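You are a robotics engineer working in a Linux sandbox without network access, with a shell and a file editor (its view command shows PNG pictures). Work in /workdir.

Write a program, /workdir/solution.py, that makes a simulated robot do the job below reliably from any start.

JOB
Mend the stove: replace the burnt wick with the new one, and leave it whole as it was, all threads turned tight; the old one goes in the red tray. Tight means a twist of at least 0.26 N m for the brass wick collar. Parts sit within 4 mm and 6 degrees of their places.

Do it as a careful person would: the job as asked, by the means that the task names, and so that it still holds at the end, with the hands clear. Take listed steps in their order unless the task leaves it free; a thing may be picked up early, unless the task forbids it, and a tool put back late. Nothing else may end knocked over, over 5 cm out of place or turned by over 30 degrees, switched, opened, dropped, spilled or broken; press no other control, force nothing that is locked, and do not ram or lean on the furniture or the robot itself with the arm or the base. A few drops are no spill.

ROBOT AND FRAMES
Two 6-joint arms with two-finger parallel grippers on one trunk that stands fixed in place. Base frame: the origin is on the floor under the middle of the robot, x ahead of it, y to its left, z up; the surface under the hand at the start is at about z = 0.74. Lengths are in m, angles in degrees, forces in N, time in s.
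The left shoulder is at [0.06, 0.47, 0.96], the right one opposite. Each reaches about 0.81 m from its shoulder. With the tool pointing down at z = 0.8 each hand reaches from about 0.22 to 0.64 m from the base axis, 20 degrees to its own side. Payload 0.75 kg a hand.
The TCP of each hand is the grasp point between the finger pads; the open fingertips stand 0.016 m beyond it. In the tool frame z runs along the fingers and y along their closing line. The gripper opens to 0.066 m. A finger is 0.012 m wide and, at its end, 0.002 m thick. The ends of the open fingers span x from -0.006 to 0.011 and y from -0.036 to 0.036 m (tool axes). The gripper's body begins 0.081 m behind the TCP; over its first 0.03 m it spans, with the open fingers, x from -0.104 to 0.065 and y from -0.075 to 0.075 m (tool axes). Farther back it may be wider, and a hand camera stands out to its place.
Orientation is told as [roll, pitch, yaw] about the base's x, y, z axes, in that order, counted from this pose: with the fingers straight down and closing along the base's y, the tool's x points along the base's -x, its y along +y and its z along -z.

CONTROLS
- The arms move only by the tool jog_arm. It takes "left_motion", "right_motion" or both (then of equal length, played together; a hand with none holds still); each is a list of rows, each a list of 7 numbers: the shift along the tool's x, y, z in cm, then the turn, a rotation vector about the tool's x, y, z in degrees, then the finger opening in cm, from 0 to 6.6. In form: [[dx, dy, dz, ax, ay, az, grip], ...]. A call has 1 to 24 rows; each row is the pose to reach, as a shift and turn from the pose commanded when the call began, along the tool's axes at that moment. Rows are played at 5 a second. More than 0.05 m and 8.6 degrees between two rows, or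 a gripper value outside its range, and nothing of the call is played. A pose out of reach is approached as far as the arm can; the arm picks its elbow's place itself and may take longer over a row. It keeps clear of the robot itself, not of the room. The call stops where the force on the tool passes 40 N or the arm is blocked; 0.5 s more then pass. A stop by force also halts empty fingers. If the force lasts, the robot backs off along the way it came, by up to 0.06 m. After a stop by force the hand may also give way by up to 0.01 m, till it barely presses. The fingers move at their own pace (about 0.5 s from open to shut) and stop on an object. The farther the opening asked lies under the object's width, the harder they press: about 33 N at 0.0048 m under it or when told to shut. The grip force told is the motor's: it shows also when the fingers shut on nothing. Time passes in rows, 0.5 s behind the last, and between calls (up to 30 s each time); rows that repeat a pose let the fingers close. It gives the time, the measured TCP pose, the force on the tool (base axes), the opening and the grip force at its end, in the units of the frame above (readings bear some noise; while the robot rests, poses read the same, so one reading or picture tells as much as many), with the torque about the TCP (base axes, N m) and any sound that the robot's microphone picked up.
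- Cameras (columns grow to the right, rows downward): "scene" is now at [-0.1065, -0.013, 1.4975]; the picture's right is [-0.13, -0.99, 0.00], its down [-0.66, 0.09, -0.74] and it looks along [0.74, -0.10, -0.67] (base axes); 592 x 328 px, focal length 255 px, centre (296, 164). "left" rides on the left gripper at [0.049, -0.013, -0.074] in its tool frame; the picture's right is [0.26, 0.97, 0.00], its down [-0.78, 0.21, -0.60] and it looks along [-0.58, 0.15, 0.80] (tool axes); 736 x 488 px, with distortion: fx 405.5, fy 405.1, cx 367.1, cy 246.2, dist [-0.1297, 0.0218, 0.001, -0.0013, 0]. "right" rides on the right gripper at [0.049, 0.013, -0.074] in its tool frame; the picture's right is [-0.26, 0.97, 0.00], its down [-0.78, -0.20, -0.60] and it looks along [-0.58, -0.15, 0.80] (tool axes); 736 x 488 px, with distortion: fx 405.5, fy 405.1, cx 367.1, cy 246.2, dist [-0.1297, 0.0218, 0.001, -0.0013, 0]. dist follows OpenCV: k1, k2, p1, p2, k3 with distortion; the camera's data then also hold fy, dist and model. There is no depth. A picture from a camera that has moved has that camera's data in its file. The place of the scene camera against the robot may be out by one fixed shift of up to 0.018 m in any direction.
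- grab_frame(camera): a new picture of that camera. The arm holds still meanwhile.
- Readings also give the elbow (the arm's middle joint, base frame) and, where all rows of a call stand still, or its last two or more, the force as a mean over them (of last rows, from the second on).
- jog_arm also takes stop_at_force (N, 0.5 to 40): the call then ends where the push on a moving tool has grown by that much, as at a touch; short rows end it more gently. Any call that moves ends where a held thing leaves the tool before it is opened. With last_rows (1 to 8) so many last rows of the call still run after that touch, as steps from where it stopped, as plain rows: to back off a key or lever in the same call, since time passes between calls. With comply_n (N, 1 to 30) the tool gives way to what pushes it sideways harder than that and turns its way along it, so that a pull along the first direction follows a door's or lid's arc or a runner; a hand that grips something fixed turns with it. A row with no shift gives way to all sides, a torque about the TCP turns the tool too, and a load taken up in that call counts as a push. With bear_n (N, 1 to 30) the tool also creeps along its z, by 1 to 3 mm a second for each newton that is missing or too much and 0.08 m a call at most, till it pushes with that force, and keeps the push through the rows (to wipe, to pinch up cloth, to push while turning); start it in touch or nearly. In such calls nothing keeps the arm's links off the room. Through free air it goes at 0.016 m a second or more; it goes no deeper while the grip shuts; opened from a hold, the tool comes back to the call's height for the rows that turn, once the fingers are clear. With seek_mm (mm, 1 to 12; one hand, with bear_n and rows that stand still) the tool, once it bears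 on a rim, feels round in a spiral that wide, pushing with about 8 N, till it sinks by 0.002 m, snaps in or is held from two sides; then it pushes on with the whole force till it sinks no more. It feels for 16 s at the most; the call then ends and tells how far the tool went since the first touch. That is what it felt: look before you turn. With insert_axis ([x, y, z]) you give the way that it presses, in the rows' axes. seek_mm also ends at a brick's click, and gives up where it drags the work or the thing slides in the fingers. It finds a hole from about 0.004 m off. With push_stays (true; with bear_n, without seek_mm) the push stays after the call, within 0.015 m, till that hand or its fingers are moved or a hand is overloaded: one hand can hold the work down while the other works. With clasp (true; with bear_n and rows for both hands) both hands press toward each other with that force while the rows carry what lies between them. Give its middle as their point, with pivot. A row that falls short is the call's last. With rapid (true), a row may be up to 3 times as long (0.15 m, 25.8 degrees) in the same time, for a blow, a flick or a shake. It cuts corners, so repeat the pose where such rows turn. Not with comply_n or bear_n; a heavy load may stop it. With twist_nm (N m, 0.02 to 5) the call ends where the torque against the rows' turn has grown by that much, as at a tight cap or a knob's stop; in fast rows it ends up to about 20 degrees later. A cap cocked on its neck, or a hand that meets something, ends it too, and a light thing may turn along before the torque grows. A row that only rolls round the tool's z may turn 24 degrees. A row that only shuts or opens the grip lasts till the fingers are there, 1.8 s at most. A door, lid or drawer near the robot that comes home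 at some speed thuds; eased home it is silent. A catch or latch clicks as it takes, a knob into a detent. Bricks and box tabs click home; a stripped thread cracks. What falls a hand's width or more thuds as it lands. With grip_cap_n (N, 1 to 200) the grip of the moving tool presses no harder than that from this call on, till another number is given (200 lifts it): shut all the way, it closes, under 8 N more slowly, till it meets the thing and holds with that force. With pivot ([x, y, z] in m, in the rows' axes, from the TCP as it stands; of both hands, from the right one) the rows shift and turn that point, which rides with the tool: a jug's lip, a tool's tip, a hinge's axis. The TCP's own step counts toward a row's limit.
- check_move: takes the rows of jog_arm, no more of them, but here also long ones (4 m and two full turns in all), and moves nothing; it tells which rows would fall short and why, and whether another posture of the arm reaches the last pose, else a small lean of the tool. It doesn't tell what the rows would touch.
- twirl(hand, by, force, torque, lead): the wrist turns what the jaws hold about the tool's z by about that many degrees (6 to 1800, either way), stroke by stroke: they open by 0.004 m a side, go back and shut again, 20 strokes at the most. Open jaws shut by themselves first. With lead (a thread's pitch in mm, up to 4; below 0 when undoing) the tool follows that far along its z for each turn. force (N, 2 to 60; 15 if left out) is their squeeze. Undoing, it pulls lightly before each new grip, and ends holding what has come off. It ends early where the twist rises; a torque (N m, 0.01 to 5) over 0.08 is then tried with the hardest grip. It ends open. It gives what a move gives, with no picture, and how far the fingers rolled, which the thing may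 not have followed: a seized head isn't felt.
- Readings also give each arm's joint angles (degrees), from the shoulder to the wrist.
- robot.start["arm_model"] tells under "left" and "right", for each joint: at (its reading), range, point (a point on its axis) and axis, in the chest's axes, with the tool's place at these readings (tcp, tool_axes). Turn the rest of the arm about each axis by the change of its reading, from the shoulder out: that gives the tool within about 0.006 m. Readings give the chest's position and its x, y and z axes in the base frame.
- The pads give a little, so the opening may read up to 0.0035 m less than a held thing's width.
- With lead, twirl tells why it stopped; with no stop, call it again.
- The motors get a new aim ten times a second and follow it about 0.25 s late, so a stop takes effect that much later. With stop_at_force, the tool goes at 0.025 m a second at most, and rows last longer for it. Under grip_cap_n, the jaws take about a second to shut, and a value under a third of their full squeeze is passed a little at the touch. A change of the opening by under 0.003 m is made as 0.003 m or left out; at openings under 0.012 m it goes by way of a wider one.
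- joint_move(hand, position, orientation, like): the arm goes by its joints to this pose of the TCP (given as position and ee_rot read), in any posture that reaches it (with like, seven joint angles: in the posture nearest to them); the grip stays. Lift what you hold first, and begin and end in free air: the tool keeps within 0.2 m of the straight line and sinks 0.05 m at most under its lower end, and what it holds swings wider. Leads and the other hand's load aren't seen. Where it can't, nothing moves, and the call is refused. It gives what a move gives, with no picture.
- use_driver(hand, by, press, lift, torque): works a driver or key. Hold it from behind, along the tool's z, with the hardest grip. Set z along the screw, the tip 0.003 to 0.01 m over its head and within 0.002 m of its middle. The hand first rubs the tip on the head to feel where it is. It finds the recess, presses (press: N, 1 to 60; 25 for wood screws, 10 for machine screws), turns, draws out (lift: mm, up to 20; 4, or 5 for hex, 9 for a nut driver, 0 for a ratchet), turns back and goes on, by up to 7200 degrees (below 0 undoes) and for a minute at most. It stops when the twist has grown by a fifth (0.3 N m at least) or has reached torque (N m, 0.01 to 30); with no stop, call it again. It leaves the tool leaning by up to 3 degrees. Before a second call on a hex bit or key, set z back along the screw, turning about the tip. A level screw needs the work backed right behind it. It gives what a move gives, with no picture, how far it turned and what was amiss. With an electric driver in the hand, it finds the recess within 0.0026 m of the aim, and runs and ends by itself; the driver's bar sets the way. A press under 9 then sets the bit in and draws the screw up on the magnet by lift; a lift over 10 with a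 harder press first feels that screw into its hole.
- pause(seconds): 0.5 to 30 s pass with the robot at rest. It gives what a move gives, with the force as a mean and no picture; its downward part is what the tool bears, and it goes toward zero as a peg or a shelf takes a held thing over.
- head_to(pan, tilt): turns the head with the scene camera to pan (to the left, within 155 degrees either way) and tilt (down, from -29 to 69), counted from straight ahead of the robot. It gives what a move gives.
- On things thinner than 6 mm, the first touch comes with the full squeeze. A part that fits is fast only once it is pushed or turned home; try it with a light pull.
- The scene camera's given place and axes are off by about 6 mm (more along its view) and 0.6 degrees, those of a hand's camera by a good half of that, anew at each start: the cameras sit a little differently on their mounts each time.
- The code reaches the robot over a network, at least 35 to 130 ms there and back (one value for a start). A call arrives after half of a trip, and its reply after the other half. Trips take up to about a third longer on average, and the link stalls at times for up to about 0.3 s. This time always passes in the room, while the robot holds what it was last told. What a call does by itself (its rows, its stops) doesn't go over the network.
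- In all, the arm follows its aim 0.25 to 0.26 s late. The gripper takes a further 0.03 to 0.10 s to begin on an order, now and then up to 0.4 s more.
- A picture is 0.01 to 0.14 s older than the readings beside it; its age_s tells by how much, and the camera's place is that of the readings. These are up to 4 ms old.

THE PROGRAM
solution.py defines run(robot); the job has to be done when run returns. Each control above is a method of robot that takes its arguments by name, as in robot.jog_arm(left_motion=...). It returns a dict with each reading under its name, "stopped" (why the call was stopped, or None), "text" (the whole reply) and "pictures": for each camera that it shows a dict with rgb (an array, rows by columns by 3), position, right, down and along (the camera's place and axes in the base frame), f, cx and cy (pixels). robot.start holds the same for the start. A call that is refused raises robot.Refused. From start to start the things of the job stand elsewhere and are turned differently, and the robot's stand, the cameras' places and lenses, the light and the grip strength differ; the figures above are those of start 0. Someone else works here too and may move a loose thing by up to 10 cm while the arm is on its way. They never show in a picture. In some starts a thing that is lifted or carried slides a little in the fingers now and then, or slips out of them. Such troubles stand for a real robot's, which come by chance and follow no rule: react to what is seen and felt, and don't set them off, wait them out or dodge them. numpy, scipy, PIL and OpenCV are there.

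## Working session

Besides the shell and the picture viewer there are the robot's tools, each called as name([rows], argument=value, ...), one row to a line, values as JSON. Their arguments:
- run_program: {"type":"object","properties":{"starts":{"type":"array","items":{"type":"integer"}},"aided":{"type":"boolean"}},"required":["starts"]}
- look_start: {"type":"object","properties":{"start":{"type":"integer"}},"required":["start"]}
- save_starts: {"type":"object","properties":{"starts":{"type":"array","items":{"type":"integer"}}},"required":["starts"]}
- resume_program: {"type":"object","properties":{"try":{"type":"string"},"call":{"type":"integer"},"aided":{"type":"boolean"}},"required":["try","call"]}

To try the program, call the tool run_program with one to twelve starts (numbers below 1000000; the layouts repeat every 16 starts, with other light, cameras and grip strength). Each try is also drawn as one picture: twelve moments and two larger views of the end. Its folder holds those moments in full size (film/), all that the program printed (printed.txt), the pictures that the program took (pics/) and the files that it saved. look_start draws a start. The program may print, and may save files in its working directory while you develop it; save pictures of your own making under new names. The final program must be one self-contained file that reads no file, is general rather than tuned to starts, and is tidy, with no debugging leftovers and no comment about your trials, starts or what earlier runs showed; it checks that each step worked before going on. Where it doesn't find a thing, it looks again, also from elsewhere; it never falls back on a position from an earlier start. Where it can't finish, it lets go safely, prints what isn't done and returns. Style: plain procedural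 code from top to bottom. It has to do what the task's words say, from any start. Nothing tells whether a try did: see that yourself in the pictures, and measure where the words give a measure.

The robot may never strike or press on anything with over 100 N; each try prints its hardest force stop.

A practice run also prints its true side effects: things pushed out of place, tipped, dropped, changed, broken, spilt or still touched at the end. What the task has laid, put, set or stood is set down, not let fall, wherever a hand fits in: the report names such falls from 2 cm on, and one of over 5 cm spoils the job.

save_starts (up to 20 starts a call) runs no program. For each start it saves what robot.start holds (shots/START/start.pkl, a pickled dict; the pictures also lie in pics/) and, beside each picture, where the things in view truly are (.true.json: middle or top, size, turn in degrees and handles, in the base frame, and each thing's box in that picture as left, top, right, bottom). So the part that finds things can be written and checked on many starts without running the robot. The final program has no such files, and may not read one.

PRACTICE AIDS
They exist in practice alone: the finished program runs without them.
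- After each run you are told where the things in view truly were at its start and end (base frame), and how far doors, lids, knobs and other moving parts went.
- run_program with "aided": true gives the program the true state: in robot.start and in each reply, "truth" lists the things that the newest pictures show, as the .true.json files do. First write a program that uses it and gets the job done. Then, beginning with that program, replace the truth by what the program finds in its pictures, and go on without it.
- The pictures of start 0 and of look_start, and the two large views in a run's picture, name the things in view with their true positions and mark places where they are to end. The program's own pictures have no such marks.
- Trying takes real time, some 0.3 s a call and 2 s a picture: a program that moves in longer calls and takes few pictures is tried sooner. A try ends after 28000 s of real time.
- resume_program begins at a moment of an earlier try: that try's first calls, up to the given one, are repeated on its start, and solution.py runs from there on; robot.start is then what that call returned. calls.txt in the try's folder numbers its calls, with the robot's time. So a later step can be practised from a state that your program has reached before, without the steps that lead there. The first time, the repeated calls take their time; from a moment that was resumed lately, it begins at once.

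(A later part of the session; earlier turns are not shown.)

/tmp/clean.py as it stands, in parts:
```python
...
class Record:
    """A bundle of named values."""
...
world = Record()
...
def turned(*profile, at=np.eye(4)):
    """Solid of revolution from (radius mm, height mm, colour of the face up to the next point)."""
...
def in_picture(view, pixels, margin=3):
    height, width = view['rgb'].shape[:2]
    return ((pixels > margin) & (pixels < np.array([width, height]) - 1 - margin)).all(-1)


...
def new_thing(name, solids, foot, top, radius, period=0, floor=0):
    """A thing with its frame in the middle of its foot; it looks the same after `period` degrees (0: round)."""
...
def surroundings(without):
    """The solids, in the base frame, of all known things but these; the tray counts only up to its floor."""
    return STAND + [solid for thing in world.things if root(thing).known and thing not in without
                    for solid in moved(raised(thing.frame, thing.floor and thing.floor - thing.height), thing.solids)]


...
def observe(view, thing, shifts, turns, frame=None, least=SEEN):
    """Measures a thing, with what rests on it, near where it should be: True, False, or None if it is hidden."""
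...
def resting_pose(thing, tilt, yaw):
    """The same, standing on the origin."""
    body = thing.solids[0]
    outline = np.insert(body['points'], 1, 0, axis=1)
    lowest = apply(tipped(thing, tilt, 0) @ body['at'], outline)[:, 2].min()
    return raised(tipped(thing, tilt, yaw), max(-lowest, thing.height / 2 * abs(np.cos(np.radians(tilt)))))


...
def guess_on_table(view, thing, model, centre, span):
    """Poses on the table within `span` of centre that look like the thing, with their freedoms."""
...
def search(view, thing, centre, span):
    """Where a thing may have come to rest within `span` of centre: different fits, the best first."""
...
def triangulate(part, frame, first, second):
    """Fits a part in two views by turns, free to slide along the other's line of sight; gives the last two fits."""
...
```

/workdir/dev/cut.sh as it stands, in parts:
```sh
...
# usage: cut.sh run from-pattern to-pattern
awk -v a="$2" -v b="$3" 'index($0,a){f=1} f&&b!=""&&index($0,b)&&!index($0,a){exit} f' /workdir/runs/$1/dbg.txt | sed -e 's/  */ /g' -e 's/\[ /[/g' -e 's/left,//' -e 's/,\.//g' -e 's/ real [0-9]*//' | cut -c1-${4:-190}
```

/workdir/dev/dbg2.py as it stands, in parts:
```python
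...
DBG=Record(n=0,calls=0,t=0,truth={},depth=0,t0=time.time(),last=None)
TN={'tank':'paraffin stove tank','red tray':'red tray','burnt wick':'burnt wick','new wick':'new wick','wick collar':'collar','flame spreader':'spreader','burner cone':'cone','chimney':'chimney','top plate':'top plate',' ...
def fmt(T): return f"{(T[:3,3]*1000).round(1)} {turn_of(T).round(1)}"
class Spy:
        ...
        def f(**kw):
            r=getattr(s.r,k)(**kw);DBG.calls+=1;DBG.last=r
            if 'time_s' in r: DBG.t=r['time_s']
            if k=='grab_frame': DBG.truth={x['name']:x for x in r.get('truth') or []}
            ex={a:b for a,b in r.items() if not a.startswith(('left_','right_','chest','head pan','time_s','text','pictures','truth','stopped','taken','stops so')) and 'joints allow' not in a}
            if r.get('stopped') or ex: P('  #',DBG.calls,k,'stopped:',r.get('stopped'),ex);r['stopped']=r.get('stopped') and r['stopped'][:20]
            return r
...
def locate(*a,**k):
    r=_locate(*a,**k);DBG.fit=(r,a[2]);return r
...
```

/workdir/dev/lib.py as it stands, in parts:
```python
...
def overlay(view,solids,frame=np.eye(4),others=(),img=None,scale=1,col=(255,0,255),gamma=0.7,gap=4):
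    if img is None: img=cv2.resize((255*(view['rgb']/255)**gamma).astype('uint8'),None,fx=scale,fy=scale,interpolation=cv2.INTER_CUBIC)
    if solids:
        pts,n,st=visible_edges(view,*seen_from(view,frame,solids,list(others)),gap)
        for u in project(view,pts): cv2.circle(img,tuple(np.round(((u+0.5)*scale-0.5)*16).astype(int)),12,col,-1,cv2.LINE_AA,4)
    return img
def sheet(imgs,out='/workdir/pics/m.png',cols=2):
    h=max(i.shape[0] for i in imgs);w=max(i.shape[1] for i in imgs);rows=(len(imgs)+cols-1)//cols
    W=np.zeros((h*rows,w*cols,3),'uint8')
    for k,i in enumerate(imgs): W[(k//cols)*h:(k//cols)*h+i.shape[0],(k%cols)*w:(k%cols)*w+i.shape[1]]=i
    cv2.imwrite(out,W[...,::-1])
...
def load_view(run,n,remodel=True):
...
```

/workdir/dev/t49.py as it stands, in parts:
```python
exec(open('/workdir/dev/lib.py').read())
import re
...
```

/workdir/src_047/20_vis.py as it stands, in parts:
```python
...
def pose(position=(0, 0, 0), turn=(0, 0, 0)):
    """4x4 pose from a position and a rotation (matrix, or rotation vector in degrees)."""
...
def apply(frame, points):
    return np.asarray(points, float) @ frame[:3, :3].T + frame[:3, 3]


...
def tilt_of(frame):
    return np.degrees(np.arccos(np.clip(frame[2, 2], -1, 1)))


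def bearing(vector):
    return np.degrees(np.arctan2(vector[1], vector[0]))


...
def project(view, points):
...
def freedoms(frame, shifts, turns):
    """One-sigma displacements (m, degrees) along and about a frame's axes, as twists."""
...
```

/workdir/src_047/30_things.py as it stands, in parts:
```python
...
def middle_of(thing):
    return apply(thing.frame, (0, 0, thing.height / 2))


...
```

```bash
cd /workdir && for s in 214; do echo "=== $s"; awk '/^LAY/{p=1} p' runs/050_start$s/dbg.txt | grep -v "settle\|set_fingers\|let_go\|come_in\|travel(\|press(left,0\|move(left,.) \|observe(.,tank" | sed 's/  */ /g; s/calls [0-9]* //; s/flame spreader/sp/; s/ real [0-9]*//' | cut -c1-230 | head -48; done; echo === 215;  awk '/^LAY/{p=1} p' runs/050_start215/dbg.txt | grep "LAY\|FORCED\|note_found\|plan_push\|choose_pick\|!!\|observe(.,flame\|set_fingers(left,0" | sed 's/  */ /g; s/calls [0-9]* //; s/flame spreader/sp/g; s/ real [0-9]*//' | cut -c1-200 | head -50
```

```text
=== 214
LAY [444.3 140.4 750.3] [21.7 12.5 0. ] 0 0.008 0 25
try_to_bring(sp,tank,30.0) [call 99 t 252]
 find(sp) [call 99 t 252]
 inspect(sp,.,0.16,0.32) [call 99 t 252]
 look 22 left call 101
 search(.,sp,.,0.16) -> ['sh 0.38 li 0.36 n 19 [472. 154. 769.] tilt 82 yaw -170']
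 look 23 left call 103
 triangulate(sp,.,.,.) -> sh 0.30 0.19 ev -15 [464. 142. 759.] tilt 85
 inspect(sp,.,0.16,0.32) -> False
 look 24 scene call 106
 search(.,sp,.,0.75) -> ['sh 0.43 li 0.47 n 8 [582. 507. 746.] tilt 64 yaw -179', 'sh 0.37 li 0.40 n 16 [718. 838. 738.] tilt 0 yaw 0']
 inspect(sp,.,0.06,0.28) [call 106 t 276]
 look 25 left call 108
 search(.,sp,.,0.06) -> []
 inspect(sp,.,0.06,0.28) -> False
 inspect(sp,.,0.06,0.28) [call 108 t 284]
 look 26 left call 110
 search(.,sp,.,0.06) -> []
 inspect(sp,.,0.06,0.28) -> False
 look 27 scene call 113
 search(.,sp,.,0.75) -> ['sh 0.55 li 0.46 n 9 [567. 533. 746.] tilt 64 yaw -123', 'sh 0.41 li 0.47 n 18 [329. 667. 745.] tilt 64 yaw 59', 'sh 0.39 li 0.46 n 17 [319. 669. 744.] tilt 64 yaw 40']
 inspect(sp,.,0.06,0.28) [call 113 t 307]
 look 28 left call 115
 search(.,sp,.,0.06) -> []
 inspect(sp,.,0.06,0.28) -> False
 inspect(sp,.,0.06,0.28) [call 115 t 316]
 look 29 left call 117
 search(.,sp,.,0.06) -> ['sh 0.44 li 0.40 n 25 [353. 597. 844.] tilt 8 yaw -58', 'sh 0.45 li 0.38 n 24 [319. 628. 780.] tilt 47 yaw 54', 'sh 0.36 li 0.35 n 28 [307. 617. 799.] tilt 49 yaw 55']
 look 30 left call 119
 triangulate(sp,.,.,.) -> sh 0.43 0.01 ev -7 [353. 593. 865.] tilt 8
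 look 31 left call 121
 triangulate(sp,.,.,.) -> sh 0.41 0.14 ev -4 [330. 646. 787.] tilt 50
 triangulate(sp,.,.,.) -> sh 0.36 0.15 ev -9 [315. 632. 809.] tilt 49
 inspect(sp,.,0.06,0.28) -> False
 inspect(sp,.,0.16,0.34) [call 121 t 340]
 look 32 left call 123
 search(.,sp,.,0.16) -> ['sh 0.47 li 0.44 n 15 [524. 220. 858.] tilt 62 yaw -169', 'sh 0.44 li 0.45 n 20 [514. 233. 850.] tilt 46 yaw -100', 'sh 0.45 li 0.42 n 14 [516. 200. 867.] tilt 75 yaw 102']
 look 33 left call 125
 triangulate(sp,.,.,.) -> sh 0.45 0.08 ev -11 [507. 219. 869.] tilt 62
 triangulate(sp,.,.,.) -> sh 0.42 0.07 ev -13 [497. 226. 867.] tilt 48
 triangulate(sp,.,.,.) -> sh 0.36 0.12 ev -11 [503. 212. 871.] tilt 77
 triangulate(sp,.,.,.) -> sh 0.42 0.10 ev -10 [497. 223. 865.] tilt 38
 triangulate(sp,.,.,.) -> sh 0.37 0.04 ev -16 [501. 224. 868.] tilt 55
 inspect(sp,.,0.16,0.34) -> False
 inspect(sp,.,0.16,0.34) [call 125 t 360]
 look 34 left call 127
 search(.,sp,.,0.16) -> []
 inspect(sp,.,0.16,0.34) -> False
=== 215
LAY [571.3 369.6 752.4] [-27.4 -27.4 86.9] 0 0.008 0 35
 note_found(sp,.) -> fallen True on None truth d=[ 0. 0. -2.] tilt 63 yaw -44.0
 choose_pick(sp,tank) -> None
FORCED no pick; natural: False
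 plan_push(left,sp) -> from [588.1 353. 762.2] [-108.5 135.2 -11.8] to [523.4 370.3 762.2] [-108.5 135.2 -11.8] part [557. 361. 753.] axis [-0.85 -0.2 0.48]
 !! grasp(sp,tank) the sp cannot be taken from where it seems to be to its place
 note_found(tank,.) -> fallen False on None truth d=[ 13. -0. -27.] tilt 0 yaw -90.0
 note_found(sp,.) -> fallen True on None truth d=[ 2. 0. -2.] tilt 63 yaw -41.0
 choose_pick(sp,tank) -> None
 plan_push(left,sp) -> from [473.1 355.3 762.2] [-105. 138.1 -12.1] to [531.2 388.8 762.2] [-105. 138.1 -12.1] part [508. 375. 753.] axis [-0.88 -0.02 0.47]
 !! grasp(sp,tank) the sp cannot be taken from where it seems to be to its place
 note_found(tank,.) -> fallen False on None truth d=[ 12. -0. -27.] tilt 0 yaw -90.0
 note_found(sp,.) -> fallen True on None truth d=[-1. 1. 1.] tilt 63 yaw 13.0
 choose_pick(sp,tank) -> None
 plan_push(left,sp) -> from [537.6 448.3 762.2] [-163.5 47.8 -4.2] to [520.3 383.6 762.2] [-163.5 47.8 -4.2] part [529. 417. 756.] axis [-0.43 -0.77 0.47]
 !! grasp(sp,tank) the sp cannot be taken from where it seems to be to its place
 note_found(tank,.) -> fallen False on None truth d=[ 13. -1. -27.] tilt 0 yaw -90.0
 note_found(sp,.) -> fallen True on None truth d=[-125. 276. 110.] tilt 63 yaw -20.0
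 choose_pick(sp,tank) -> left top lean 10 world lean 24 q [-39. 3. 127. 32. 39. 106.] cpu 378
 observe(.,sp,.,.,{'least': 0.27}) -> True sh 0.52 n 14 moved [9.4 6.2 0.3] [ 0.3 -0. 0.4] at [404.3 646.7 848.4] tilt 34.0 yaw 6.4 truth d=[-116. 282. 110.] tilt 63 yaw -20.0
 set_fingers(left,0.0,200.0) -> p=[380.8 651.4 879.2] err=[ 0.4 0.2 -0.1] 0.2deg F=[0.6, 1.6, -0.6] Tz=-0.06 gap=0.0 q6=107.1
 !! grasp(sp,tank) the fingers did not close on the sp as they should
 choose_pick(sp,tank) -> left top lean 10 world lean 24 q [-39. 5. 125. 31. 39. 108.] cpu 379
 observe(.,sp,.,.,{'least': 0.27}) -> True sh 0.48 n 13 moved [1.5 0.8 0.3] [ 0.3 -0.1 0.3] at [405.8 647.7 848.8] tilt 34.0 yaw 6.7 truth d=[-114. 283. 110.] tilt 63 yaw -20.0
 set_fingers(left,0.0,200.0) -> p=[382.2 652. 879.5] err=[ 0.4 0.1 -0.1] 0.3deg F=[0.6, -0.2, -1.1] Tz=0.04 gap=0.0 q6=108.6
 !! grasp(sp,tank) the fingers did not close on the sp as they should
 choose_pick(sp,tank) -> left top lean 30 world lean 4 q [-31. 10. 113. 4. 55. 137.] cpu 380
 observe(.,sp,.,.,{'least': 0.27}) -> False sh 0.00 n 0 moved [16.6 0.2 -1.3] [-0. 0.3 0. ] at [405.8 647.7 848.8] tilt 34.0 yaw 6.7 truth d=[-114. 283. 110.] tilt 63 yaw -20.0
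 !! grasp(sp,tank) the sp is not where it should be
 note_found(sp,.) -> fallen True on None truth d=[-124. 274. 108.] tilt 63 yaw -20.0
 choose_pick(sp,tank) -> left top lean 30 world lean 4 q [-31. 8. 116. 5. 54. 132.] cpu 439
 observe(.,sp,.,.,{'least': 0.27}) -> False sh 0.27 n 7 moved [15.6 5.2 -1.2] [0.2 0.1 0.2] at [395.5 638.5 846.9] tilt 34.4 yaw 4.8 truth d=[-124. 274. 108.] tilt 63 yaw -20.0
 !! grasp(sp,tank) the sp is not where it should be
 note_found(sp,.) -> fallen True on None truth d=[-124. 263. 78.] tilt 63 yaw -20.0
 choose_pick(sp,tank) -> None
 plan_push(left,sp) -> None
 !! grasp(sp,tank) the sp cannot be taken from where it seems to be to its place
 note_found(tank,.) -> fallen False on None truth d=[ 13. -0. -27.] tilt 0 yaw -90.0
 note_found(sp,.) -> fallen True on None truth d=[-125. 274. 108.] tilt 63 yaw -20.0
 choose_pick(sp,tank) -> left top lean 10 world lean 26 q [-41. 4. 128. 36. 40. 97.] cpu 507
 observe(.,sp,.,.,{'least': 0.27}) -> True sh 0.51 n 14 moved [8.2 7.5 0.1] [-0. -0.2 0.1] at [404. 646. 847.2] tilt 36.3 yaw 4.3 truth d=[-116. 282. 108.] tilt 63 yaw -20.0
 set_fingers(left,0.0,200.0) -> p=[379.5 651.9 877.6] err=[ 0.2 -0.5 0.6] 0.2deg F=[0.5, 0.7, -0.8] Tz=-0.07 gap=0.0 q6=97.5
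 !! grasp(sp,tank) the fingers did not close on the sp as they should
 choose_pick(sp,tank) -> left top lean 10 world lean 26 q [-41. 5. 125. 36. 40. 98.] cpu 508
 observe(.,sp,.,.,{'least': 0.27}) -> True sh 0.48 n 14 moved [1.1 1.2 0.5] [ 0.4 -0.1 0.5] at [405.1 647.4 847.7] tilt 36.3 yaw 4.8 truth d=[-115. 283. 109.] tilt 63 yaw -20.0
 set_fingers(left,0.0,200.0) -> p=[380.1 651.1 877.8] err=[-0.1 -2.3 0.3] 0.5deg F=[-1.1, -0.5, 0.7] Tz=0.03 gap=0.0 q6=98.4
 !! grasp(sp,tank) the fingers did not close on the sp as they should
 choose_pick(sp,tank) -> left top lean 30 world lean 6 q [-32. 10. 114. 7. 53. 130.] cpu 509
 observe(.,sp,.,.,{'least': 0.27}) -> True sh 0.46 n 21 moved [ 5.6 0.9 -0.9] [0.6 0.5 0.7] at [410.6 648.6 846.6] tilt 35.6 yaw 5.5 truth d=[-110. 284. 108.] tilt 63 yaw -20.0
 set_fingers(left,0.0,200.0) -> p=[386.3 653.9 878. ] err=[ 0.6 -0.1 0.2] 0.2deg F=[2.0, 0.8, 0.4] Tz=-0.02 gap=0.0 q6=132.2
```

```bash
cd /workdir && awk '/^LAY/{p=1} p' runs/050_start215/dbg.txt | grep -n "" | awk -F: '/plan_push/{c++} c==3' | grep -v "settle\|set_fingers\|let_go\|come_in\|travel(\|press(left,0\|move(left,.) \|observe(.,tank" | sed 's/  */ /g; s/calls [0-9]* //; s/flame spreader/sp/; s/ real [0-9]*//' | cut -c1-200 | sed -n 1,26p; cat > dev/t54.py <<'E'
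exec(open('/workdir/dev/lib.py').read())
ims=[]
for run,ns in (('050_start214',(22,23,24)),('050_start215',eval(sys.argv[1]))):
    for n in ns:
        v=load_view(run,n);im=overlay(v,None);im=cv2.resize(im,(490,325));cv2.putText(im,str(n),(5,22),0,0.8,(255,0,0),2);ims.append(im)
sheet(ims,cols=3)
E
```

```text
200: plan_push(left,sp) -> from [537.6 448.3 762.2] [-163.5 47.8 -4.2] to [520.3 383.6 762.2] [-163.5 47.8 -4.2] part [529. 417. 756.] axis [-0.43 -0.77 0.47]
208: move(left,.,.,{'step': 0.003}) -> p=[520.9 394.2 760.8] err=[-1.9 1. -1.4] 0.6deg F=[-1.9, -0.3, 0.0] Tz=0.01 gap=0.0 q6=168.6
210: !! grasp(sp,tank) the flame spreader cannot be taken from where it seems to be to its place
211: find(tank) [call 189 t 580]
212: inspect(tank,.,0.16,0.32) [call 189 t 580]
214: look 49 left call 192
215: search(.,tank,.,0.16) -> ['sh 0.66 li 0.61 n 270 [551. 250. 740.] tilt 0 yaw 0']
216: note_found(tank,.) -> fallen False on None truth d=[ 13. -1. -27.] tilt 0 yaw -90.0
217: inspect(tank,.,0.16,0.32) -> True
218: find(sp) [call 192 t 588]
219: inspect(sp,.,0.16,0.32) [call 192 t 588]
221: look 50 left call 194
223: search(.,sp,.,0.16) -> ['sh 0.60 li 0.49 n 22 [520. 379. 746.] tilt 61 yaw -137', 'sh 0.57 li 0.50 n 22 [506. 376. 768.] tilt 59 yaw -159', 'sh 0.58 li 0.43 n 17 [522. 350. 752.] tilt 58 yaw 159'
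225: look 51 left call 196
226: triangulate(sp,.,.,.) -> sh 0.65 0.34 ev 12 [511. 368. 751.] tilt 61
227: triangulate(sp,.,.,.) -> sh 0.46 0.15 ev -2 [501. 368. 766.] tilt 60
228: triangulate(sp,.,.,.) -> sh 0.54 0.30 ev 6 [507. 356. 759.] tilt 58
229: triangulate(sp,.,.,.) -> sh 0.53 0.17 ev -6 [480. 360. 787.] tilt 144
230: triangulate(sp,.,.,.) -> sh 0.47 0.20 ev 3 [510. 352. 746.] tilt 37
231: triangulate(sp,.,.,.) -> sh 0.53 0.25 ev 3 [510. 361. 759.] tilt 63
232: triangulate(sp,.,.,.) -> sh 0.43 0.25 ev 2 [493. 354. 764.] tilt 42
233: triangulate(sp,.,.,.) -> sh 0.58 0.19 ev 6 [504. 356. 767.] tilt 59
234: triangulate(sp,.,.,.) -> sh 0.37 0.22 ev -5 [486. 355. 778.] tilt 131
235: triangulate(sp,.,.,.) -> sh 0.46 0.17 ev -0 [491. 360. 761.] tilt 2
236: inspect(sp,.,0.16,0.32) -> False
238: look 52 scene call 199
```

```bash
cd /workdir && awk '/^LAY/{p=1} p' runs/050_start215/dbg.txt | awk '/look 52 scene/{p=1} p' | grep "look \|triang\|note_found" | sed 's/  */ /g; s/flame spreader/sp/' | cut -c1-120 | awk '/note_found/{print; exit} {print}' | tail -22; python dev/t54.py "(50,51,52)"
```

```text
 triangulate(sp,.,.,.) -> sh 0.20 0.06 ev -11 [388. 628. 852.] tilt 22
 triangulate(sp,.,.,.) -> sh 0.45 0.50 ev 8 [380. 646. 867.] tilt 38
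 triangulate(sp,.,.,.) -> sh 0.35 0.18 ev -4 [380. 639. 860.] tilt 23
 triangulate(sp,.,.,.) -> sh 0.38 0.05 ev -8 [385. 627. 854.] tilt 9
 look 84 left call 266
 triangulate(sp,.,.,.) -> sh 0.45 0.13 ev -5 [322. 677. 797.] tilt 51
 triangulate(sp,.,.,.) -> sh 0.38 0.20 ev -6 [310. 664. 819.] tilt 49
 look 85 left call 269
 look 86 left call 272
 look 87 left call 274
 look 88 left call 276
 triangulate(sp,.,.,.) -> sh 0.29 0.28 ev -3 [373. 648. 873.] tilt 13
 triangulate(sp,.,.,.) -> sh 0.58 0.33 ev 12 [367. 650. 881.] tilt 12
 triangulate(sp,.,.,.) -> sh 0.52 0.19 ev 3 [373. 642. 864.] tilt 13
 triangulate(sp,.,.,.) -> sh 0.50 0.67 ev 11 [384. 643. 865.] tilt 34
 triangulate(sp,.,.,.) -> sh 0.45 0.26 ev 4 [366. 649. 875.] tilt 33
 triangulate(sp,.,.,.) -> sh 0.44 0.00 ev 1 [392. 652. 856.] tilt 61
 triangulate(sp,.,.,.) -> sh 0.47 0.39 ev 3 [388. 649. 863.] tilt 48
 triangulate(sp,.,.,.) -> sh 0.37 0.49 ev 3 [382. 644. 857.] tilt 33
 triangulate(sp,.,.,.) -> sh 0.41 0.45 ev 4 [385. 648. 855.] tilt 23
 triangulate(sp,.,.,.) -> sh 0.00 0.00 ev -1 [392. 657. 851.] tilt 38
 note_found(sp,.) -> fallen True on None truth d=[-125. 276. 110.] tilt 63 yaw -20.0
```

View /workdir/pics/m.png

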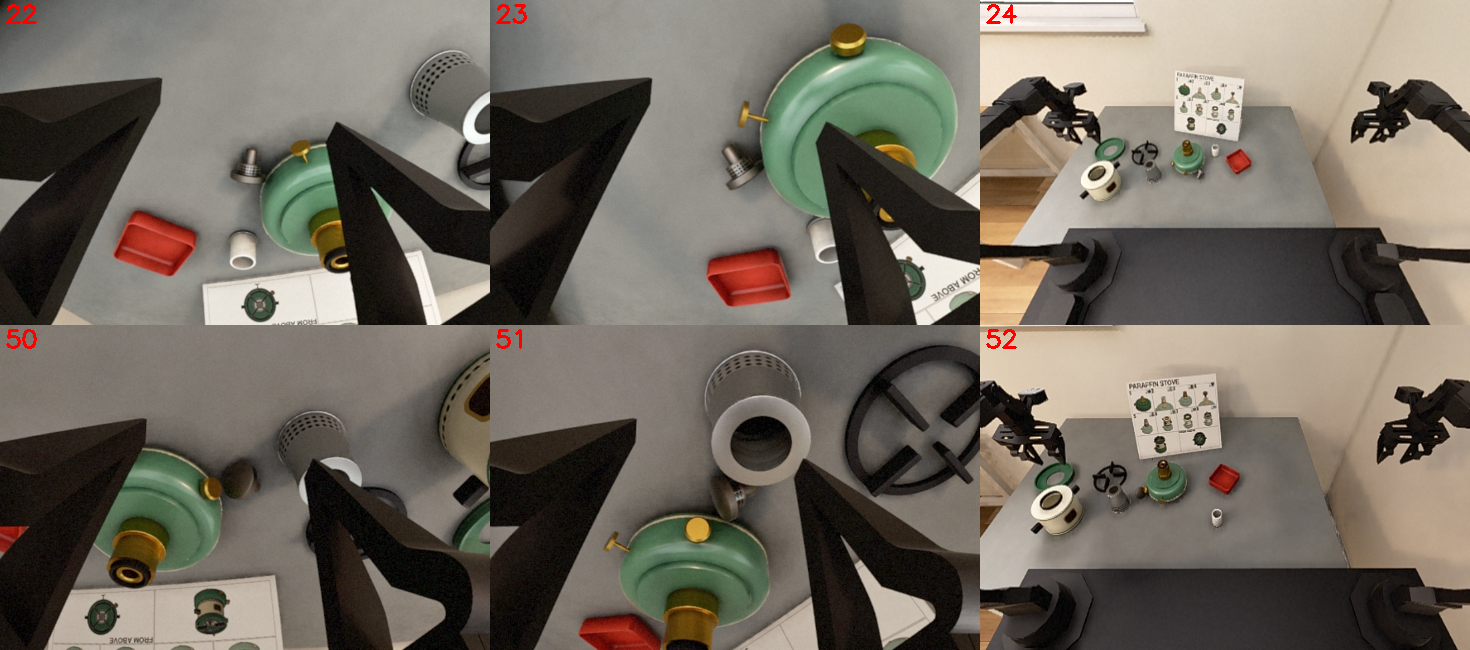

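```bash
cd /workdir && grep -n -A2 "^SPREADER" src/30_things.py; grep -n -A4 "^COLOURS" src/20_vis.py; sed -n '/^def response/,/^TANK/p' src/20_vis.py | sed -n 1,100p; cat dev/t32.py | head -40
cat > dev/t55.py <<'E'
exec(open('/workdir/dev/lib.py').read())
ims=[]
for run,n in (('050_start214',22),('050_start214',23),('050_start215',50),('050_start215',51)):
    v=load_view(run,n);p=world.spreader
    c=np.array(next(x for k,x in v['truth'].items() if 'spreader' in k)['centre'])
    best=[]
    for yaw in range(0,360,20):
        way=resting_pose(p,64,yaw);f=pose(c-apply(way,(0,0,p.height/2)))@way
        r=locate(v,p.solids,f,freedoms(pose(c),(0.002,0.002,0.002),(3,3,8)),surroundings([p]))
        best.append((round(r['share'],2),round(r['count']),yaw,r['frame']))
    best.sort(key=lambda b:-b[0]);print(run,n,[b[:3] for b in best[:4]])
    model=Record(solids=p.solids,others=surroundings([p]),middle=np.array([0,0,p.height/2]),size=np.hypot(p.radius,p.height/2))
    g=guess_on_table(v,p,model,middle_of(p),0.16)
    print([(round(float(l),2),(1000*(apply(f,model.middle)-c)).round().tolist(),round(tilt_of(f)),round(bearing(f[:3,2]))) for l,f,_ in g[4:13]])
    u=project(v,apply(inv(v['pose']),c)).astype(int)
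    for s in (None,p.solids):
        im=overlay(v,s,best[0][3],surroundings([p]),scale=3);ims.append(im[3*(u[1]-55):3*(u[1]+55),3*(u[0]-55):3*(u[0]+55)])
sheet(ims,cols=4)
E
python dev/t55.py
```

```text
19:SPREADER = [turned((0, 100.3, 'iron'), (7.4, 100.3, 'iron'), (7.4, 118, 'iron'), (13.4, 118, 'black'),
20-                   (13.4, 131, 'iron'), (22.5, 131, 'iron'), (22.5, 138, 'iron'), (12, 139.4, 'iron'), (0, 140))]
21-CONE = [turned((40, 63, 'steel'), (29, 120, 'steel'), (29.1, 145.3, 'steel'), (17.8, 145.3, 'pit'),
71:COLOURS = dict(table=(135, 135, 135), green=(78, 145, 112), cream=(200, 190, 160), black=(26, 26, 28),
72-               brass=(165, 120, 40), steel=(125, 125, 128), iron=(95, 88, 85), white=(250, 245, 235),
73-               red=(150, 25, 20), brown=(85, 50, 30), beige=(135, 128, 108), slate=(60, 58, 64), pit=(20, 18, 15),
74-               unknown=(np.nan,) * 3)
75-
def response(view, scale, pixels, normals, steps):
    """How strongly the picture shows the expected colour step across each edge point (rows) at its pixels."""
    x, y = np.ascontiguousarray(np.moveaxis(pixels, -1, 0), np.float32)
    gx, gy = ((cv2.remap(g, x, y, cv2.INTER_LINEAR) * steps[:, None]).sum(-1) for g in view[scale])
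    across = gx * normals[:, :1] + gy * normals[:, 1:]
    along = gy * normals[:, :1] - gx * normals[:, 1:]
    return across - 0.7 * np.abs(along)


def freedoms(frame, shifts, turns):
    """One-sigma displacements (m, degrees) along and about a frame's axes, as twists."""
    axes, origin = frame[:3, :3].T, frame[:3, 3]
    twists = [np.r_[s * axis, 0, 0, 0] for s, axis in zip(np.broadcast_to(shifts, 3), axes) if s]
    twists += [np.radians(s) * np.r_[np.cross(origin, axis), axis]
               for s, axis in zip(np.broadcast_to(turns, 3), axes) if s]
    return np.array(twists).reshape(-1, 6)


def displacement(free, amounts, pivot):
    """The rigid motion that these amounts of the freedoms make, exact at the pivot."""
    twist = amounts @ free
    turn = Rotation.from_rotvec(twist[3:]).as_matrix()
    return pose(pivot + twist[:3] + np.cross(twist[3:], pivot) - turn @ pivot, turn)


def image_motion(view, points, free):
    """Pixels that each point moves per unit of each freedom."""
    shifted = points + 1e-3 * (free[:, None, :3] + np.cross(free[:, None, 3:], points))
    return np.moveaxis(project(view, shifted) - project(view, points), 0, -1) * 1e3


def refine(view, solids, others, up, free, pivot, amounts, reaches):
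    """Pulls the model's edges onto the picture's; gives the amounts, and how well each edge point matches."""
    for reach in reaches:
        motion = displacement(free, amounts, pivot)
        points, normals, steps = visible_edges(view, moved(motion, solids), others, up)
        if len(points) < 8:
            return amounts, np.zeros(1)
        offsets = np.linspace(-reach, reach, 2 * int(max(2 * reach, 6)) + 1)
        pixels = project(view, points)
        profile = response(view, 'coarse' if reach > 7 else 'fine',
                           pixels[:, None] + offsets[:, None] * normals[:, None], normals, steps)
        inner = profile[:, 1:-1]
        peaks = np.where((inner >= profile[:, :-2]) & (inner > profile[:, 2:]), inner, 0)
        best = (np.sqrt(np.maximum(peaks, 0)) * np.exp(-0.5 * (offsets[1:-1] / reach) ** 2)).argmax(1)
        rows = np.arange(len(points))
        before, at, after = (profile[rows, best + k] for k in range(3))
        between = np.clip(0.5 * (before - after) / np.minimum(before - 2 * at + after, -1e-6), -1, 1)
        miss = offsets[best + 1] + between * (offsets[1] - offsets[0])
        strength = np.clip((peaks[rows, best] - 0.03) / 0.15, 0, 1)
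        slopes = np.einsum('nak,na->nk', image_motion(view, points, free), normals)
        change, width = np.zeros(len(free)), max(0.6, reach / 4)
        for _ in range(6):
            weights = strength / (1 + ((miss - slopes @ change) / width) ** 2) ** 2 / (2 * width) ** 2
            change = np.linalg.solve(slopes.T @ (weights[:, None] * slopes) + np.eye(len(free)),
                                     slopes.T @ (weights * miss) - amounts)
        amounts = amounts + change
    return amounts, strength * np.exp(-0.5 * (miss - slopes @ change) ** 2)


def evidence(matches):
    """How much these matches of edge points speak for a pose, beyond what any clutter would give."""
    return np.sum(matches - 0.33)


def fit(view, solids, others, up, free, pivot, tries=3):
    """The displacement within the freedoms that lays the solids on the picture (all in the camera's frame)."""
    points, normals, steps = visible_edges(view, solids, others, up)
    count = len(points)
    if count < 8:
        return dict(motion=np.eye(4), share=0.0, count=0, evidence=0.0)
    pick = np.linspace(0, count - 1, min(count, 250)).astype(int)
    points, normals, steps = points[pick], normals[pick], steps[pick]
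    slopes = image_motion(view, points, free)
    drift = slopes.mean(0)
    scatter = drift @ drift.T + np.eye(2)
    span = np.clip(3 * np.sqrt(np.diag(scatter)), 3, 110)
    grid = np.stack(np.meshgrid(*(np.arange(-(s // 3), s // 3 + 1) * 3 for s in span)), -1)
    shifts = grid.reshape(-1, 2)
    guesses = shifts @ inv(scatter) @ drift
    pixels = project(view, points)[:, None] + np.einsum('nak,gk->nga', slopes, guesses)
    scores = np.tanh(response(view, 'coarse', pixels, normals, steps) / 0.2).mean(0)
    scores = (scores - 0.004 * (guesses ** 2).sum(1)).reshape(grid.shape[:2])
    tops = np.flatnonzero(scores == maximum_filter(scores, 3))
    results = [refine(view, solids, others, up, free, pivot, guesses[k], (10, 7, 4))
               for k in tops[np.argsort(-scores.ravel()[tops])][:tries]]
    amounts = max(results, key=lambda r: evidence(r[1]) / max(count, len(r[1])) - 0.002 * r[0] @ r[0])[0]
    amounts, matches = refine(view, solids, others, up, free, pivot, amounts, (5, 3, 2.5, 2))
    return dict(motion=displacement(free, amounts, pivot), share=matches.mean(), count=matches.sum(),
                evidence=evidence(matches))


exec(open('/workdir/dev/lib.py').read())
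for run in sys.argv[1:]:
    fs=sorted(glob.glob(f'/workdir/runs/{run}/v/*.pkl'));T={}
    for f in fs[-12:]:
        for k,x in pickle.load(open(f,'rb'))['truth'].items():
            if 'centre' in x and 'goal' not in k: T[k]=x
    g=lambda n: next((x for k,x in T.items() if n in k),None)
    tank=g('tank');a=np.radians(tank['yaw']+90);ax=np.array(tank['centre'][:2])+np.array([np.cos(a)*0.0118+np.sin(a)*0.001,np.sin(a)*0.0118-np.cos(a)*0.001])
    print(run,'tank',(ax*1000).round(1),tank['yaw'],' '.join(f"{n}:{((np.array(g(n)['centre'][:2])-ax)*1000).round(0)}{'' if n not in('chimney','pan rest') else round((g(n)['yaw']-tank['yaw']+45)%90-45)}" for n in('new wick','spreader','cone','chimney','top plate','pan rest') if g(n)))
050_start214 22 [(np.float64(0.26), 12, 100), (np.float64(0.22), 8, 120), (np.float64(0.2), 17, 320), (np.float64(0.19), 6, 140)]
[(0.34, [96.0, -160.0, -0.0], 64, 140), (0.34, [84.0, -158.0, -0.0], 64, 100), (0.34, [97.0, -156.0, -0.0], 64, 160), (0.33, [91.0, -163.0, -0.0], 64, 120), (0.33, [-26.0, 88.0, -0.0], 64, -20), (0.32, [87.0, -160.0, -0.0], 64, 80), (0.32, [10.0, 5.0, -0.0], 64, -160), (0.32, [108.0, -178.0, -0.0], 64, 20), (0.32, [88.0, -158.0, -0.0], 64, 60)]
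050_start214 23 [(np.float64(0.39), 37, 320), (np.float64(0.3), 12, 80), (np.float64(0.19), 10, 60), (np.float64(0.19), 10, 160)]
[(0.34, [8.0, 9.0, -0.0], 64, -160), (0.31, [11.0, 26.0, -0.0], 64, -120), (0.31, [63.0, 133.0, -0.0], 64, 100), (0.3, [20.0, 20.0, -0.0], 64, -140), (0.3, [71.0, 142.0, -0.0], 64, -160), (0.3, [8.0, 14.0, -0.0], 64, -140), (0.29, [63.0, 133.0, -0.0], 64, 160), (0.28, [60.0, 129.0, -0.0], 64, 140), (0.27, [92.0, -161.0, -0.0], 64, 60)]
050_start215 50 [(np.float64(0.56), 21, 220), (np.float64(0.32), 15, 240), (np.float64(0.16), 5, 200), (np.float64(0.13), 4, 180)]
[(0.49, [-2.0, 1.0, 1.0], 64, -140), (0.44, [1.0, -4.0, 1.0], 64, -160), (0.44, [1.0, -6.0, 1.0], 64, 180), (0.43, [1.0, -10.0, 1.0], 64, 160), (0.41, [-9.0, -25.0, 1.0], 64, 100), (0.4, [-14.0, -23.0, 1.0], 64, 80), (0.4, [-4.0, -2.0, 1.0], 64, -120), (0.35, [-7.0, 11.0, 1.0], 64, -100), (0.33, [-69.0, -71.0, 1.0], 64, -20)]
050_start215 51 [(np.float64(0.33), 14, 240), (np.float64(0.26), 5, 140), (np.float64(0.22), 7, 220), (np.float64(0.21), 4, 120)]
[(0.39, [55.0, 118.0, 1.0], 64, 180), (0.39, [53.0, 123.0, 1.0], 64, -160), (0.37, [36.0, 185.0, 1.0], 64, 0), (0.36, [52.0, 115.0, 1.0], 64, 160), (0.35, [34.0, 189.0, 1.0], 64, -20), (0.35, [45.0, 111.0, 1.0], 64, 120), (0.35, [51.0, 110.0, 1.0], 64, 140), (0.34, [50.0, 124.0, 1.0], 64, -140), (0.34, [34.0, 189.0, 1.0], 64, -20)]
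```

View /workdir/pics/m.png

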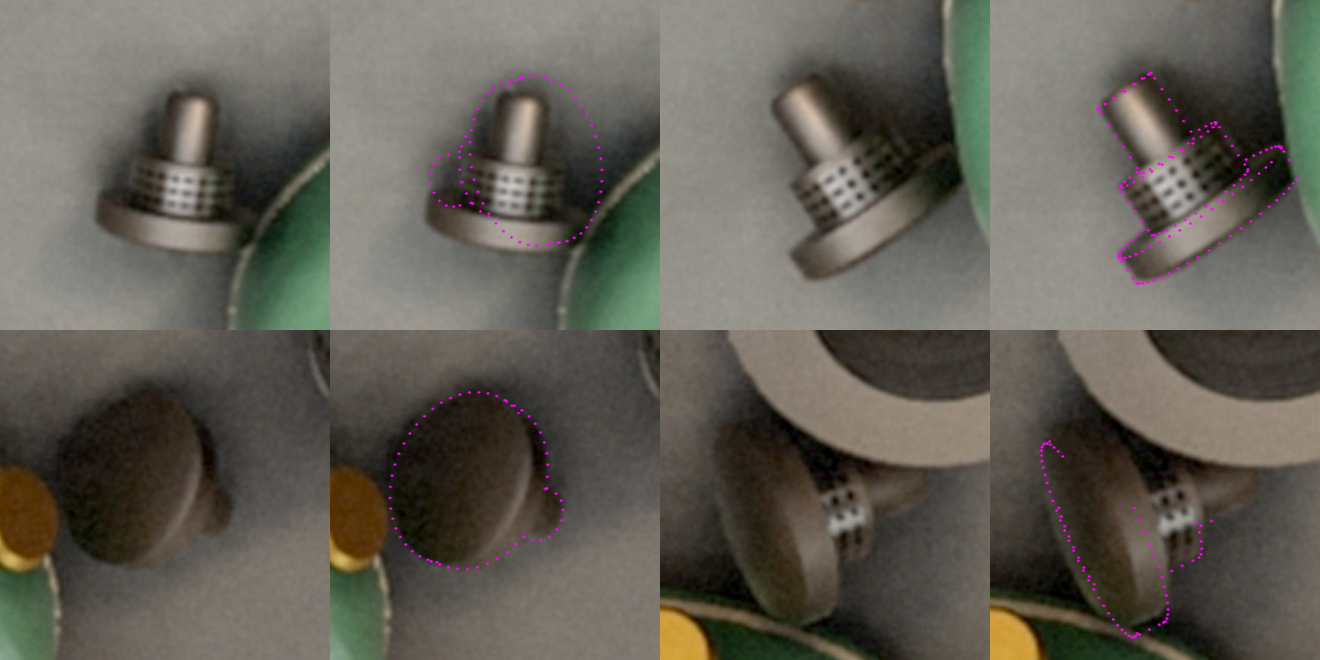

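```bash
cd /workdir && cat > dev/t56.py <<'E'
exec(open('/workdir/dev/lib.py').read())
import re
def model(band,under='iron'):
    return new_thing('s',[turned((0,100.3,'iron'),(7.4,100.3,'iron'),(7.4,118,under),(13.4,118,band),(13.4,131,'iron'),(22.5,131,'iron'),(22.5,138,'iron'),(12,139.4,'iron'),(0,140))],100.3,140,23).solids
M={b:model(b) for b in('black','slate','iron')}
mode=sys.argv[1];rows=[];t0=time.time()
for d in sorted(glob.glob('/workdir/runs/0[345]*_start*/dbg.txt'),reverse=True):
    run=d.split('/')[-2];L=open(d).read().split('\n');ns=[];last=None
    for l in L:
        m=re.search(r'look (\d+) (left|right)',l)
        if m: last=int(m[1])
        if last and (('observe(.,flame spreader' in l and ' tilt 0 yaw' in l) if mode=='up' else (('observe(.,flame' in l or 'search(.,flame' in l or 'triangulate(flame' in l))) and last not in ns: ns.append(last)
    cnt=0
    for n in ns:
        if not os.path.exists(f'/workdir/runs/{run}/v/{n:03d}.pkl') if 'os' in dir() else not glob.glob(f'/workdir/runs/{run}/v/{n:03d}.pkl'): continue
        raw=pickle.load(open(f'/workdir/runs/{run}/v/{n:03d}.pkl','rb'))
        x=next((x for k,x in raw['truth'].items() if 'spreader' in k and 'centre' in x and 'goal' not in k),None)
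        if not x or (mode=='ly')!=(55<x['tilt']<70) or (mode=='ly' and x['centre'][2]>0.758): continue
        try: v=load_view(run,n)
        except Exception as e: continue
        p=world.spreader;c=np.array(x['centre']);o=surroundings([p]);row=[]
        if mode=='up':
            for b,s in M.items():
                r=locate(v,s,p.frame,freedoms(pose(middle_of(p)),(0.004,0.004,0.002),(1.8,1.8,0)),o)
                row+=[r['share'],r['count'],*(1000*(apply(r['frame'],(0,0,p.height/2))-c))]
        else:
            u=project(v,apply(inv(v['pose']),c))
            if not in_picture(v,u,40) or cnt>=4: continue
            for b,s in M.items():
                best=None
                for yaw in range(0,360,20):
                    way=resting_pose(p,64,yaw);f=pose(c-apply(way,(0,0,p.height/2)))@way
                    r=locate(v,s,f,freedoms(pose(c),(0.002,0.002,0.002),(3,3,8)),o,1)
                    if best is None or r['evidence']>best['evidence']: best=r
                row+=[best['share'],best['count'],best['evidence'],bearing(best['frame'][:3,2])]
            if row[1]+row[5]+row[9]<10: continue
            cnt+=1;print(run,n,np.round(row,2),flush=True)
        rows.append(row)
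    if time.time()-t0>100: break
rows=np.array(rows);print(len(rows));print('mean',rows.mean(0).round(2));print('sd',rows.std(0).round(2));print('min',rows.min(0).round(2))
if mode=='up': print('iron-black',np.abs(rows[:,12:15]-rows[:,2:5]).mean(0),np.abs(rows[:,12:15]-rows[:,2:5]).max(0))
E
(OMP_NUM_THREADS=1 python dev/t56.py up > dev/t56_up.out 2>&1 &); OMP_NUM_THREADS=1 python dev/t56.py ly | tail -45; sleep 5; cat dev/t56_up.out
```

```text
050_start215 25 [   0.79   25.35   14.79 -165.81    0.79   25.35   14.79 -165.81    0.79   25.35   14.79 -165.81]
050_start215 26 [   0.42   23.24    5.09 -168.34    0.43   23.13    5.31 -168.36    0.39   18.11    2.6  -167.87]
050_start215 28 [   0.85   26.36   16.13 -177.57    0.85   26.36   16.13 -177.57    0.85   26.36   16.13 -177.57]
050_start215 31 [   0.79   28.37   16.49 -172.27    0.79   28.37   16.49 -172.27    0.79   28.37   16.49 -172.27]
050_start214 22 [  0.26  12.1   -3.08 100.61   0.27  12.28  -2.57 100.73   0.29  11.58  -1.62 100.41]
050_start214 23 [  0.39  36.86   5.51 -36.18   0.35  28.49   1.76 -34.43   0.37  30.09   3.03 -34.46]
050_start214 32 [  0.27   6.69  -1.56 137.5    0.33  22.12   0.01 -42.68   0.36  29.99   2.6  -42.33]
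050_start214 33 [ 0.26  6.66 -1.92 78.48  0.26  6.66 -1.92 78.48  0.26  6.66 -1.92 78.48]
050_start213 22 [  0.4   14.28   2.4  160.17   0.4   14.28   2.4  160.17   0.4   14.28   2.4  160.17]
050_start213 23 [  0.74  28.12  15.58 133.56   0.74  28.12  15.58 133.56   0.74  28.12  15.58 133.56]
050_start213 25 [  0.3   14.57  -1.27 123.8    0.29  13.67  -1.84 123.71   0.26  10.51  -2.69 137.42]
050_start213 26 [  0.94  35.83  23.29 147.08   0.94  35.83  23.29 147.08   0.94  35.83  23.29 147.08]
050_start212 22 [  0.62  18.07   8.5  168.13   0.62  18.07   8.5  168.13   0.62  18.07   8.5  168.13]
050_start212 23 [  0.34  18.01   0.52 159.61   0.59  32.57  14.42 168.53   0.4   17.49   2.97 155.62]
050_start212 25 [  0.96  33.7   22.15 171.8    0.96  33.7   22.15 171.8    0.96  33.7   22.15 171.8 ]
050_start212 26 [  0.73  43.89  24.09 171.91   0.73  43.82  24.02 171.9    0.73  38.48  20.99 172.81]
050_start211 22 [ 0.5  29.73  9.93 49.53  0.49 29.53  9.73 49.57  0.51 27.69  9.87 41.89]
050_start211 23 [ 0.84 24.27 14.7  50.5   0.84 24.27 14.7  50.5   0.84 24.3  14.73 50.47]
050_start211 30 [ 0.69 30.15 15.63 52.69  0.69 30.3  15.78 52.72  0.74 28.72 15.85 52.57]
050_start211 31 [ 0.31 23.34 -1.41 40.96  0.31 23.51 -1.24 40.99  0.32 19.62 -0.51 40.58]
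20
mean [ 0.57 23.98  9.28 51.31  0.58 25.02  9.87 42.84  0.58 23.67  9.26 42.53]
sd [  0.24   9.76   8.94 123.21   0.23   8.64   8.79 123.55   0.24   8.53   8.49 123.39]
min [   0.26    6.66   -3.08 -177.57    0.26    6.66   -2.57 -177.57    0.26    6.66   -2.69 -177.57]
128
mean [ 0.9  82.48  0.13  0.04  0.94  0.9  82.48  0.13  0.04  0.94  0.9  82.4   0.13  0.04  0.94]
sd [0.06 5.5  1.1  2.4  0.47 0.06 5.5  1.1  2.4  0.47 0.06 5.65 1.1  2.4  0.47]
min [ 0.73 65.87 -2.29 -3.48 -0.08  0.73 65.87 -2.29 -3.48 -0.08  0.7  65.87 -2.29 -3.48 -0.08]
iron-black [0.0004 0.0002 0.0002] [0.0481 0.0282 0.0244]
```

```bash
cd /workdir && sed -n '/^OPPONENT/,/^def response/p' src/20_vis.py; cat > dev/t57.py <<'E'
exec(open('/workdir/dev/lib.py').read())
ims=[]
for run,n,yaw in (('050_start214',22,-40),('050_start214',23,-40),('050_start214',32,-40),('050_start211',31,41),('050_start213',25,135),('050_start215',26,-168)):
    v=load_view(run,n);p=world.spreader
    c=np.array(next(x for k,x in v['truth'].items() if 'spreader' in k)['centre'])
    way=resting_pose(p,63.5,yaw);f=pose(c-apply(way,(0,0,p.height/2)))@way
    r=locate(v,p.solids,f,freedoms(pose(c),(0.003,0.003,0.003),(3,3,8)),surroundings([p]));print(run,n,round(r['share'],2),c,apply(r['frame'],(0,0,p.height/2)),apply(way,(0,0,p.height/2)))
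    u=project(v,apply(inv(v['pose']),c)).astype(int)
    for g in (f,r['frame']):
        im=overlay(v,p.solids,g,surroundings([p]),scale=3);ims.append(im[3*(u[1]-55):3*(u[1]+55),3*(u[0]-55):3*(u[0]+55)])
sheet(ims,cols=4)
E
python dev/t57.py
```

```text
OPPONENT = np.array([[1 / 3, 1 / 3, 1 / 3], [-1.2, 1.2, 0], [0.6, 0.6, -1.2]])


def prepare(picture):
    """Adds the lens data and colour gradients that edge fitting needs."""
    rgb = np.asarray(picture['rgb'], np.float32)
    view = dict(rgb=rgb, focal=np.array([picture['f'], picture.get('fy', picture['f'])]),
                centre=np.array([picture['cx'], picture['cy']]), dist=np.array(picture.get('dist', np.zeros(5)), float))
    light = cv2.GaussianBlur(rgb.mean(2), (0, 0), 8)[..., None] + 0.25 * np.percentile(rgb, 75)
    for name, blur in (('fine', 0.9), ('coarse', 2.2)):
        smooth = cv2.GaussianBlur(rgb, (0, 0), blur) @ OPPONENT.T.astype(np.float32)
        view[name] = [g * (2.5 * blur + 1) / light for g in np.gradient(smooth, axis=(1, 0))]
    return view


def project(view, points):
    xy = points[..., :2] / np.maximum(points[..., 2:], 1e-3)
    x, y = xy[..., 0], xy[..., 1]
    k1, k2, p1, p2, k3 = view['dist']
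    rr = np.minimum(x * x + y * y, 2.5)
    radial = 1 + rr * (k1 + rr * (k2 + rr * k3))
    bent = np.stack([x * radial + 2 * p1 * x * y + p2 * (rr + 2 * x * x),
                     y * radial + 2 * p2 * x * y + p1 * (rr + 2 * y * y)], -1)
    return bent * view['focal'] + view['centre']


def in_picture(view, pixels, margin=3):
    height, width = view['rgb'].shape[:2]
    return ((pixels > margin) & (pixels < np.array([width, height]) - 1 - margin)).all(-1)


def visible_edges(view, solids, others, up, gap=7):
    """The edge points of solids that should show: 3D point, normal in the picture, expected colour step."""
    found = [edge_points(solid, gap / view['focal'][0]) for solid in solids]
    points, tangents = (np.vstack(part) for part in zip(*found))
    pixels = project(view, points)
    keep = in_picture(view, pixels) & (points[:, 2] > 0.02)
    points, tangents, pixels = points[keep], tangents[keep], pixels[keep]
    normals = unit(project(view, points + 1e-4 * tangents) - pixels) @ [[0, 1], [-1, 0]]
    rays = points / points[:, 2:]
    aside = np.c_[normals * np.minimum(1.2 / view['focal'], 0.0012 / points[:, 2:]), np.zeros(len(points))]
    keep = cast(solids + others, rays, up)[0] > points[:, 2] - 0.0015
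    points, normals, rays, aside = points[keep], normals[keep], rays[keep], aside[keep]
    colour = cast(solids + others, np.vstack([rays + aside, rays - aside]), up)[1].reshape(2, -1, 3)
    step = (colour[0] - colour[1]) @ OPPONENT.T / (colour.mean((0, 2)) + 35)[:, None]
    keep = norm(step, axis=1) > 0.2
    return points[keep], normals[keep], unit(step[keep])


def response(view, scale, pixels, normals, steps):
050_start214 22 0.2 [0.457 0.134 0.755] [0.4558 0.1336 0.7539] [0.     0.     0.0155]
050_start214 23 0.38 [0.457 0.134 0.755] [0.4598 0.1358 0.754 ] [0.     0.     0.0155]
050_start214 32 0.27 [0.457 0.134 0.755] [0.4564 0.1352 0.7542] [0.     0.     0.0155]
050_start211 31 0.33 [0.434 0.228 0.755] [0.4348 0.2293 0.7554] [0.     0.     0.0155]
050_start213 25 0.29 [0.394 0.425 0.755] [0.3939 0.4272 0.7552] [0.     0.     0.0155]
050_start215 26 0.41 [0.557 0.361 0.755] [0.5568 0.3612 0.7548] [0.     0.     0.0155]
```

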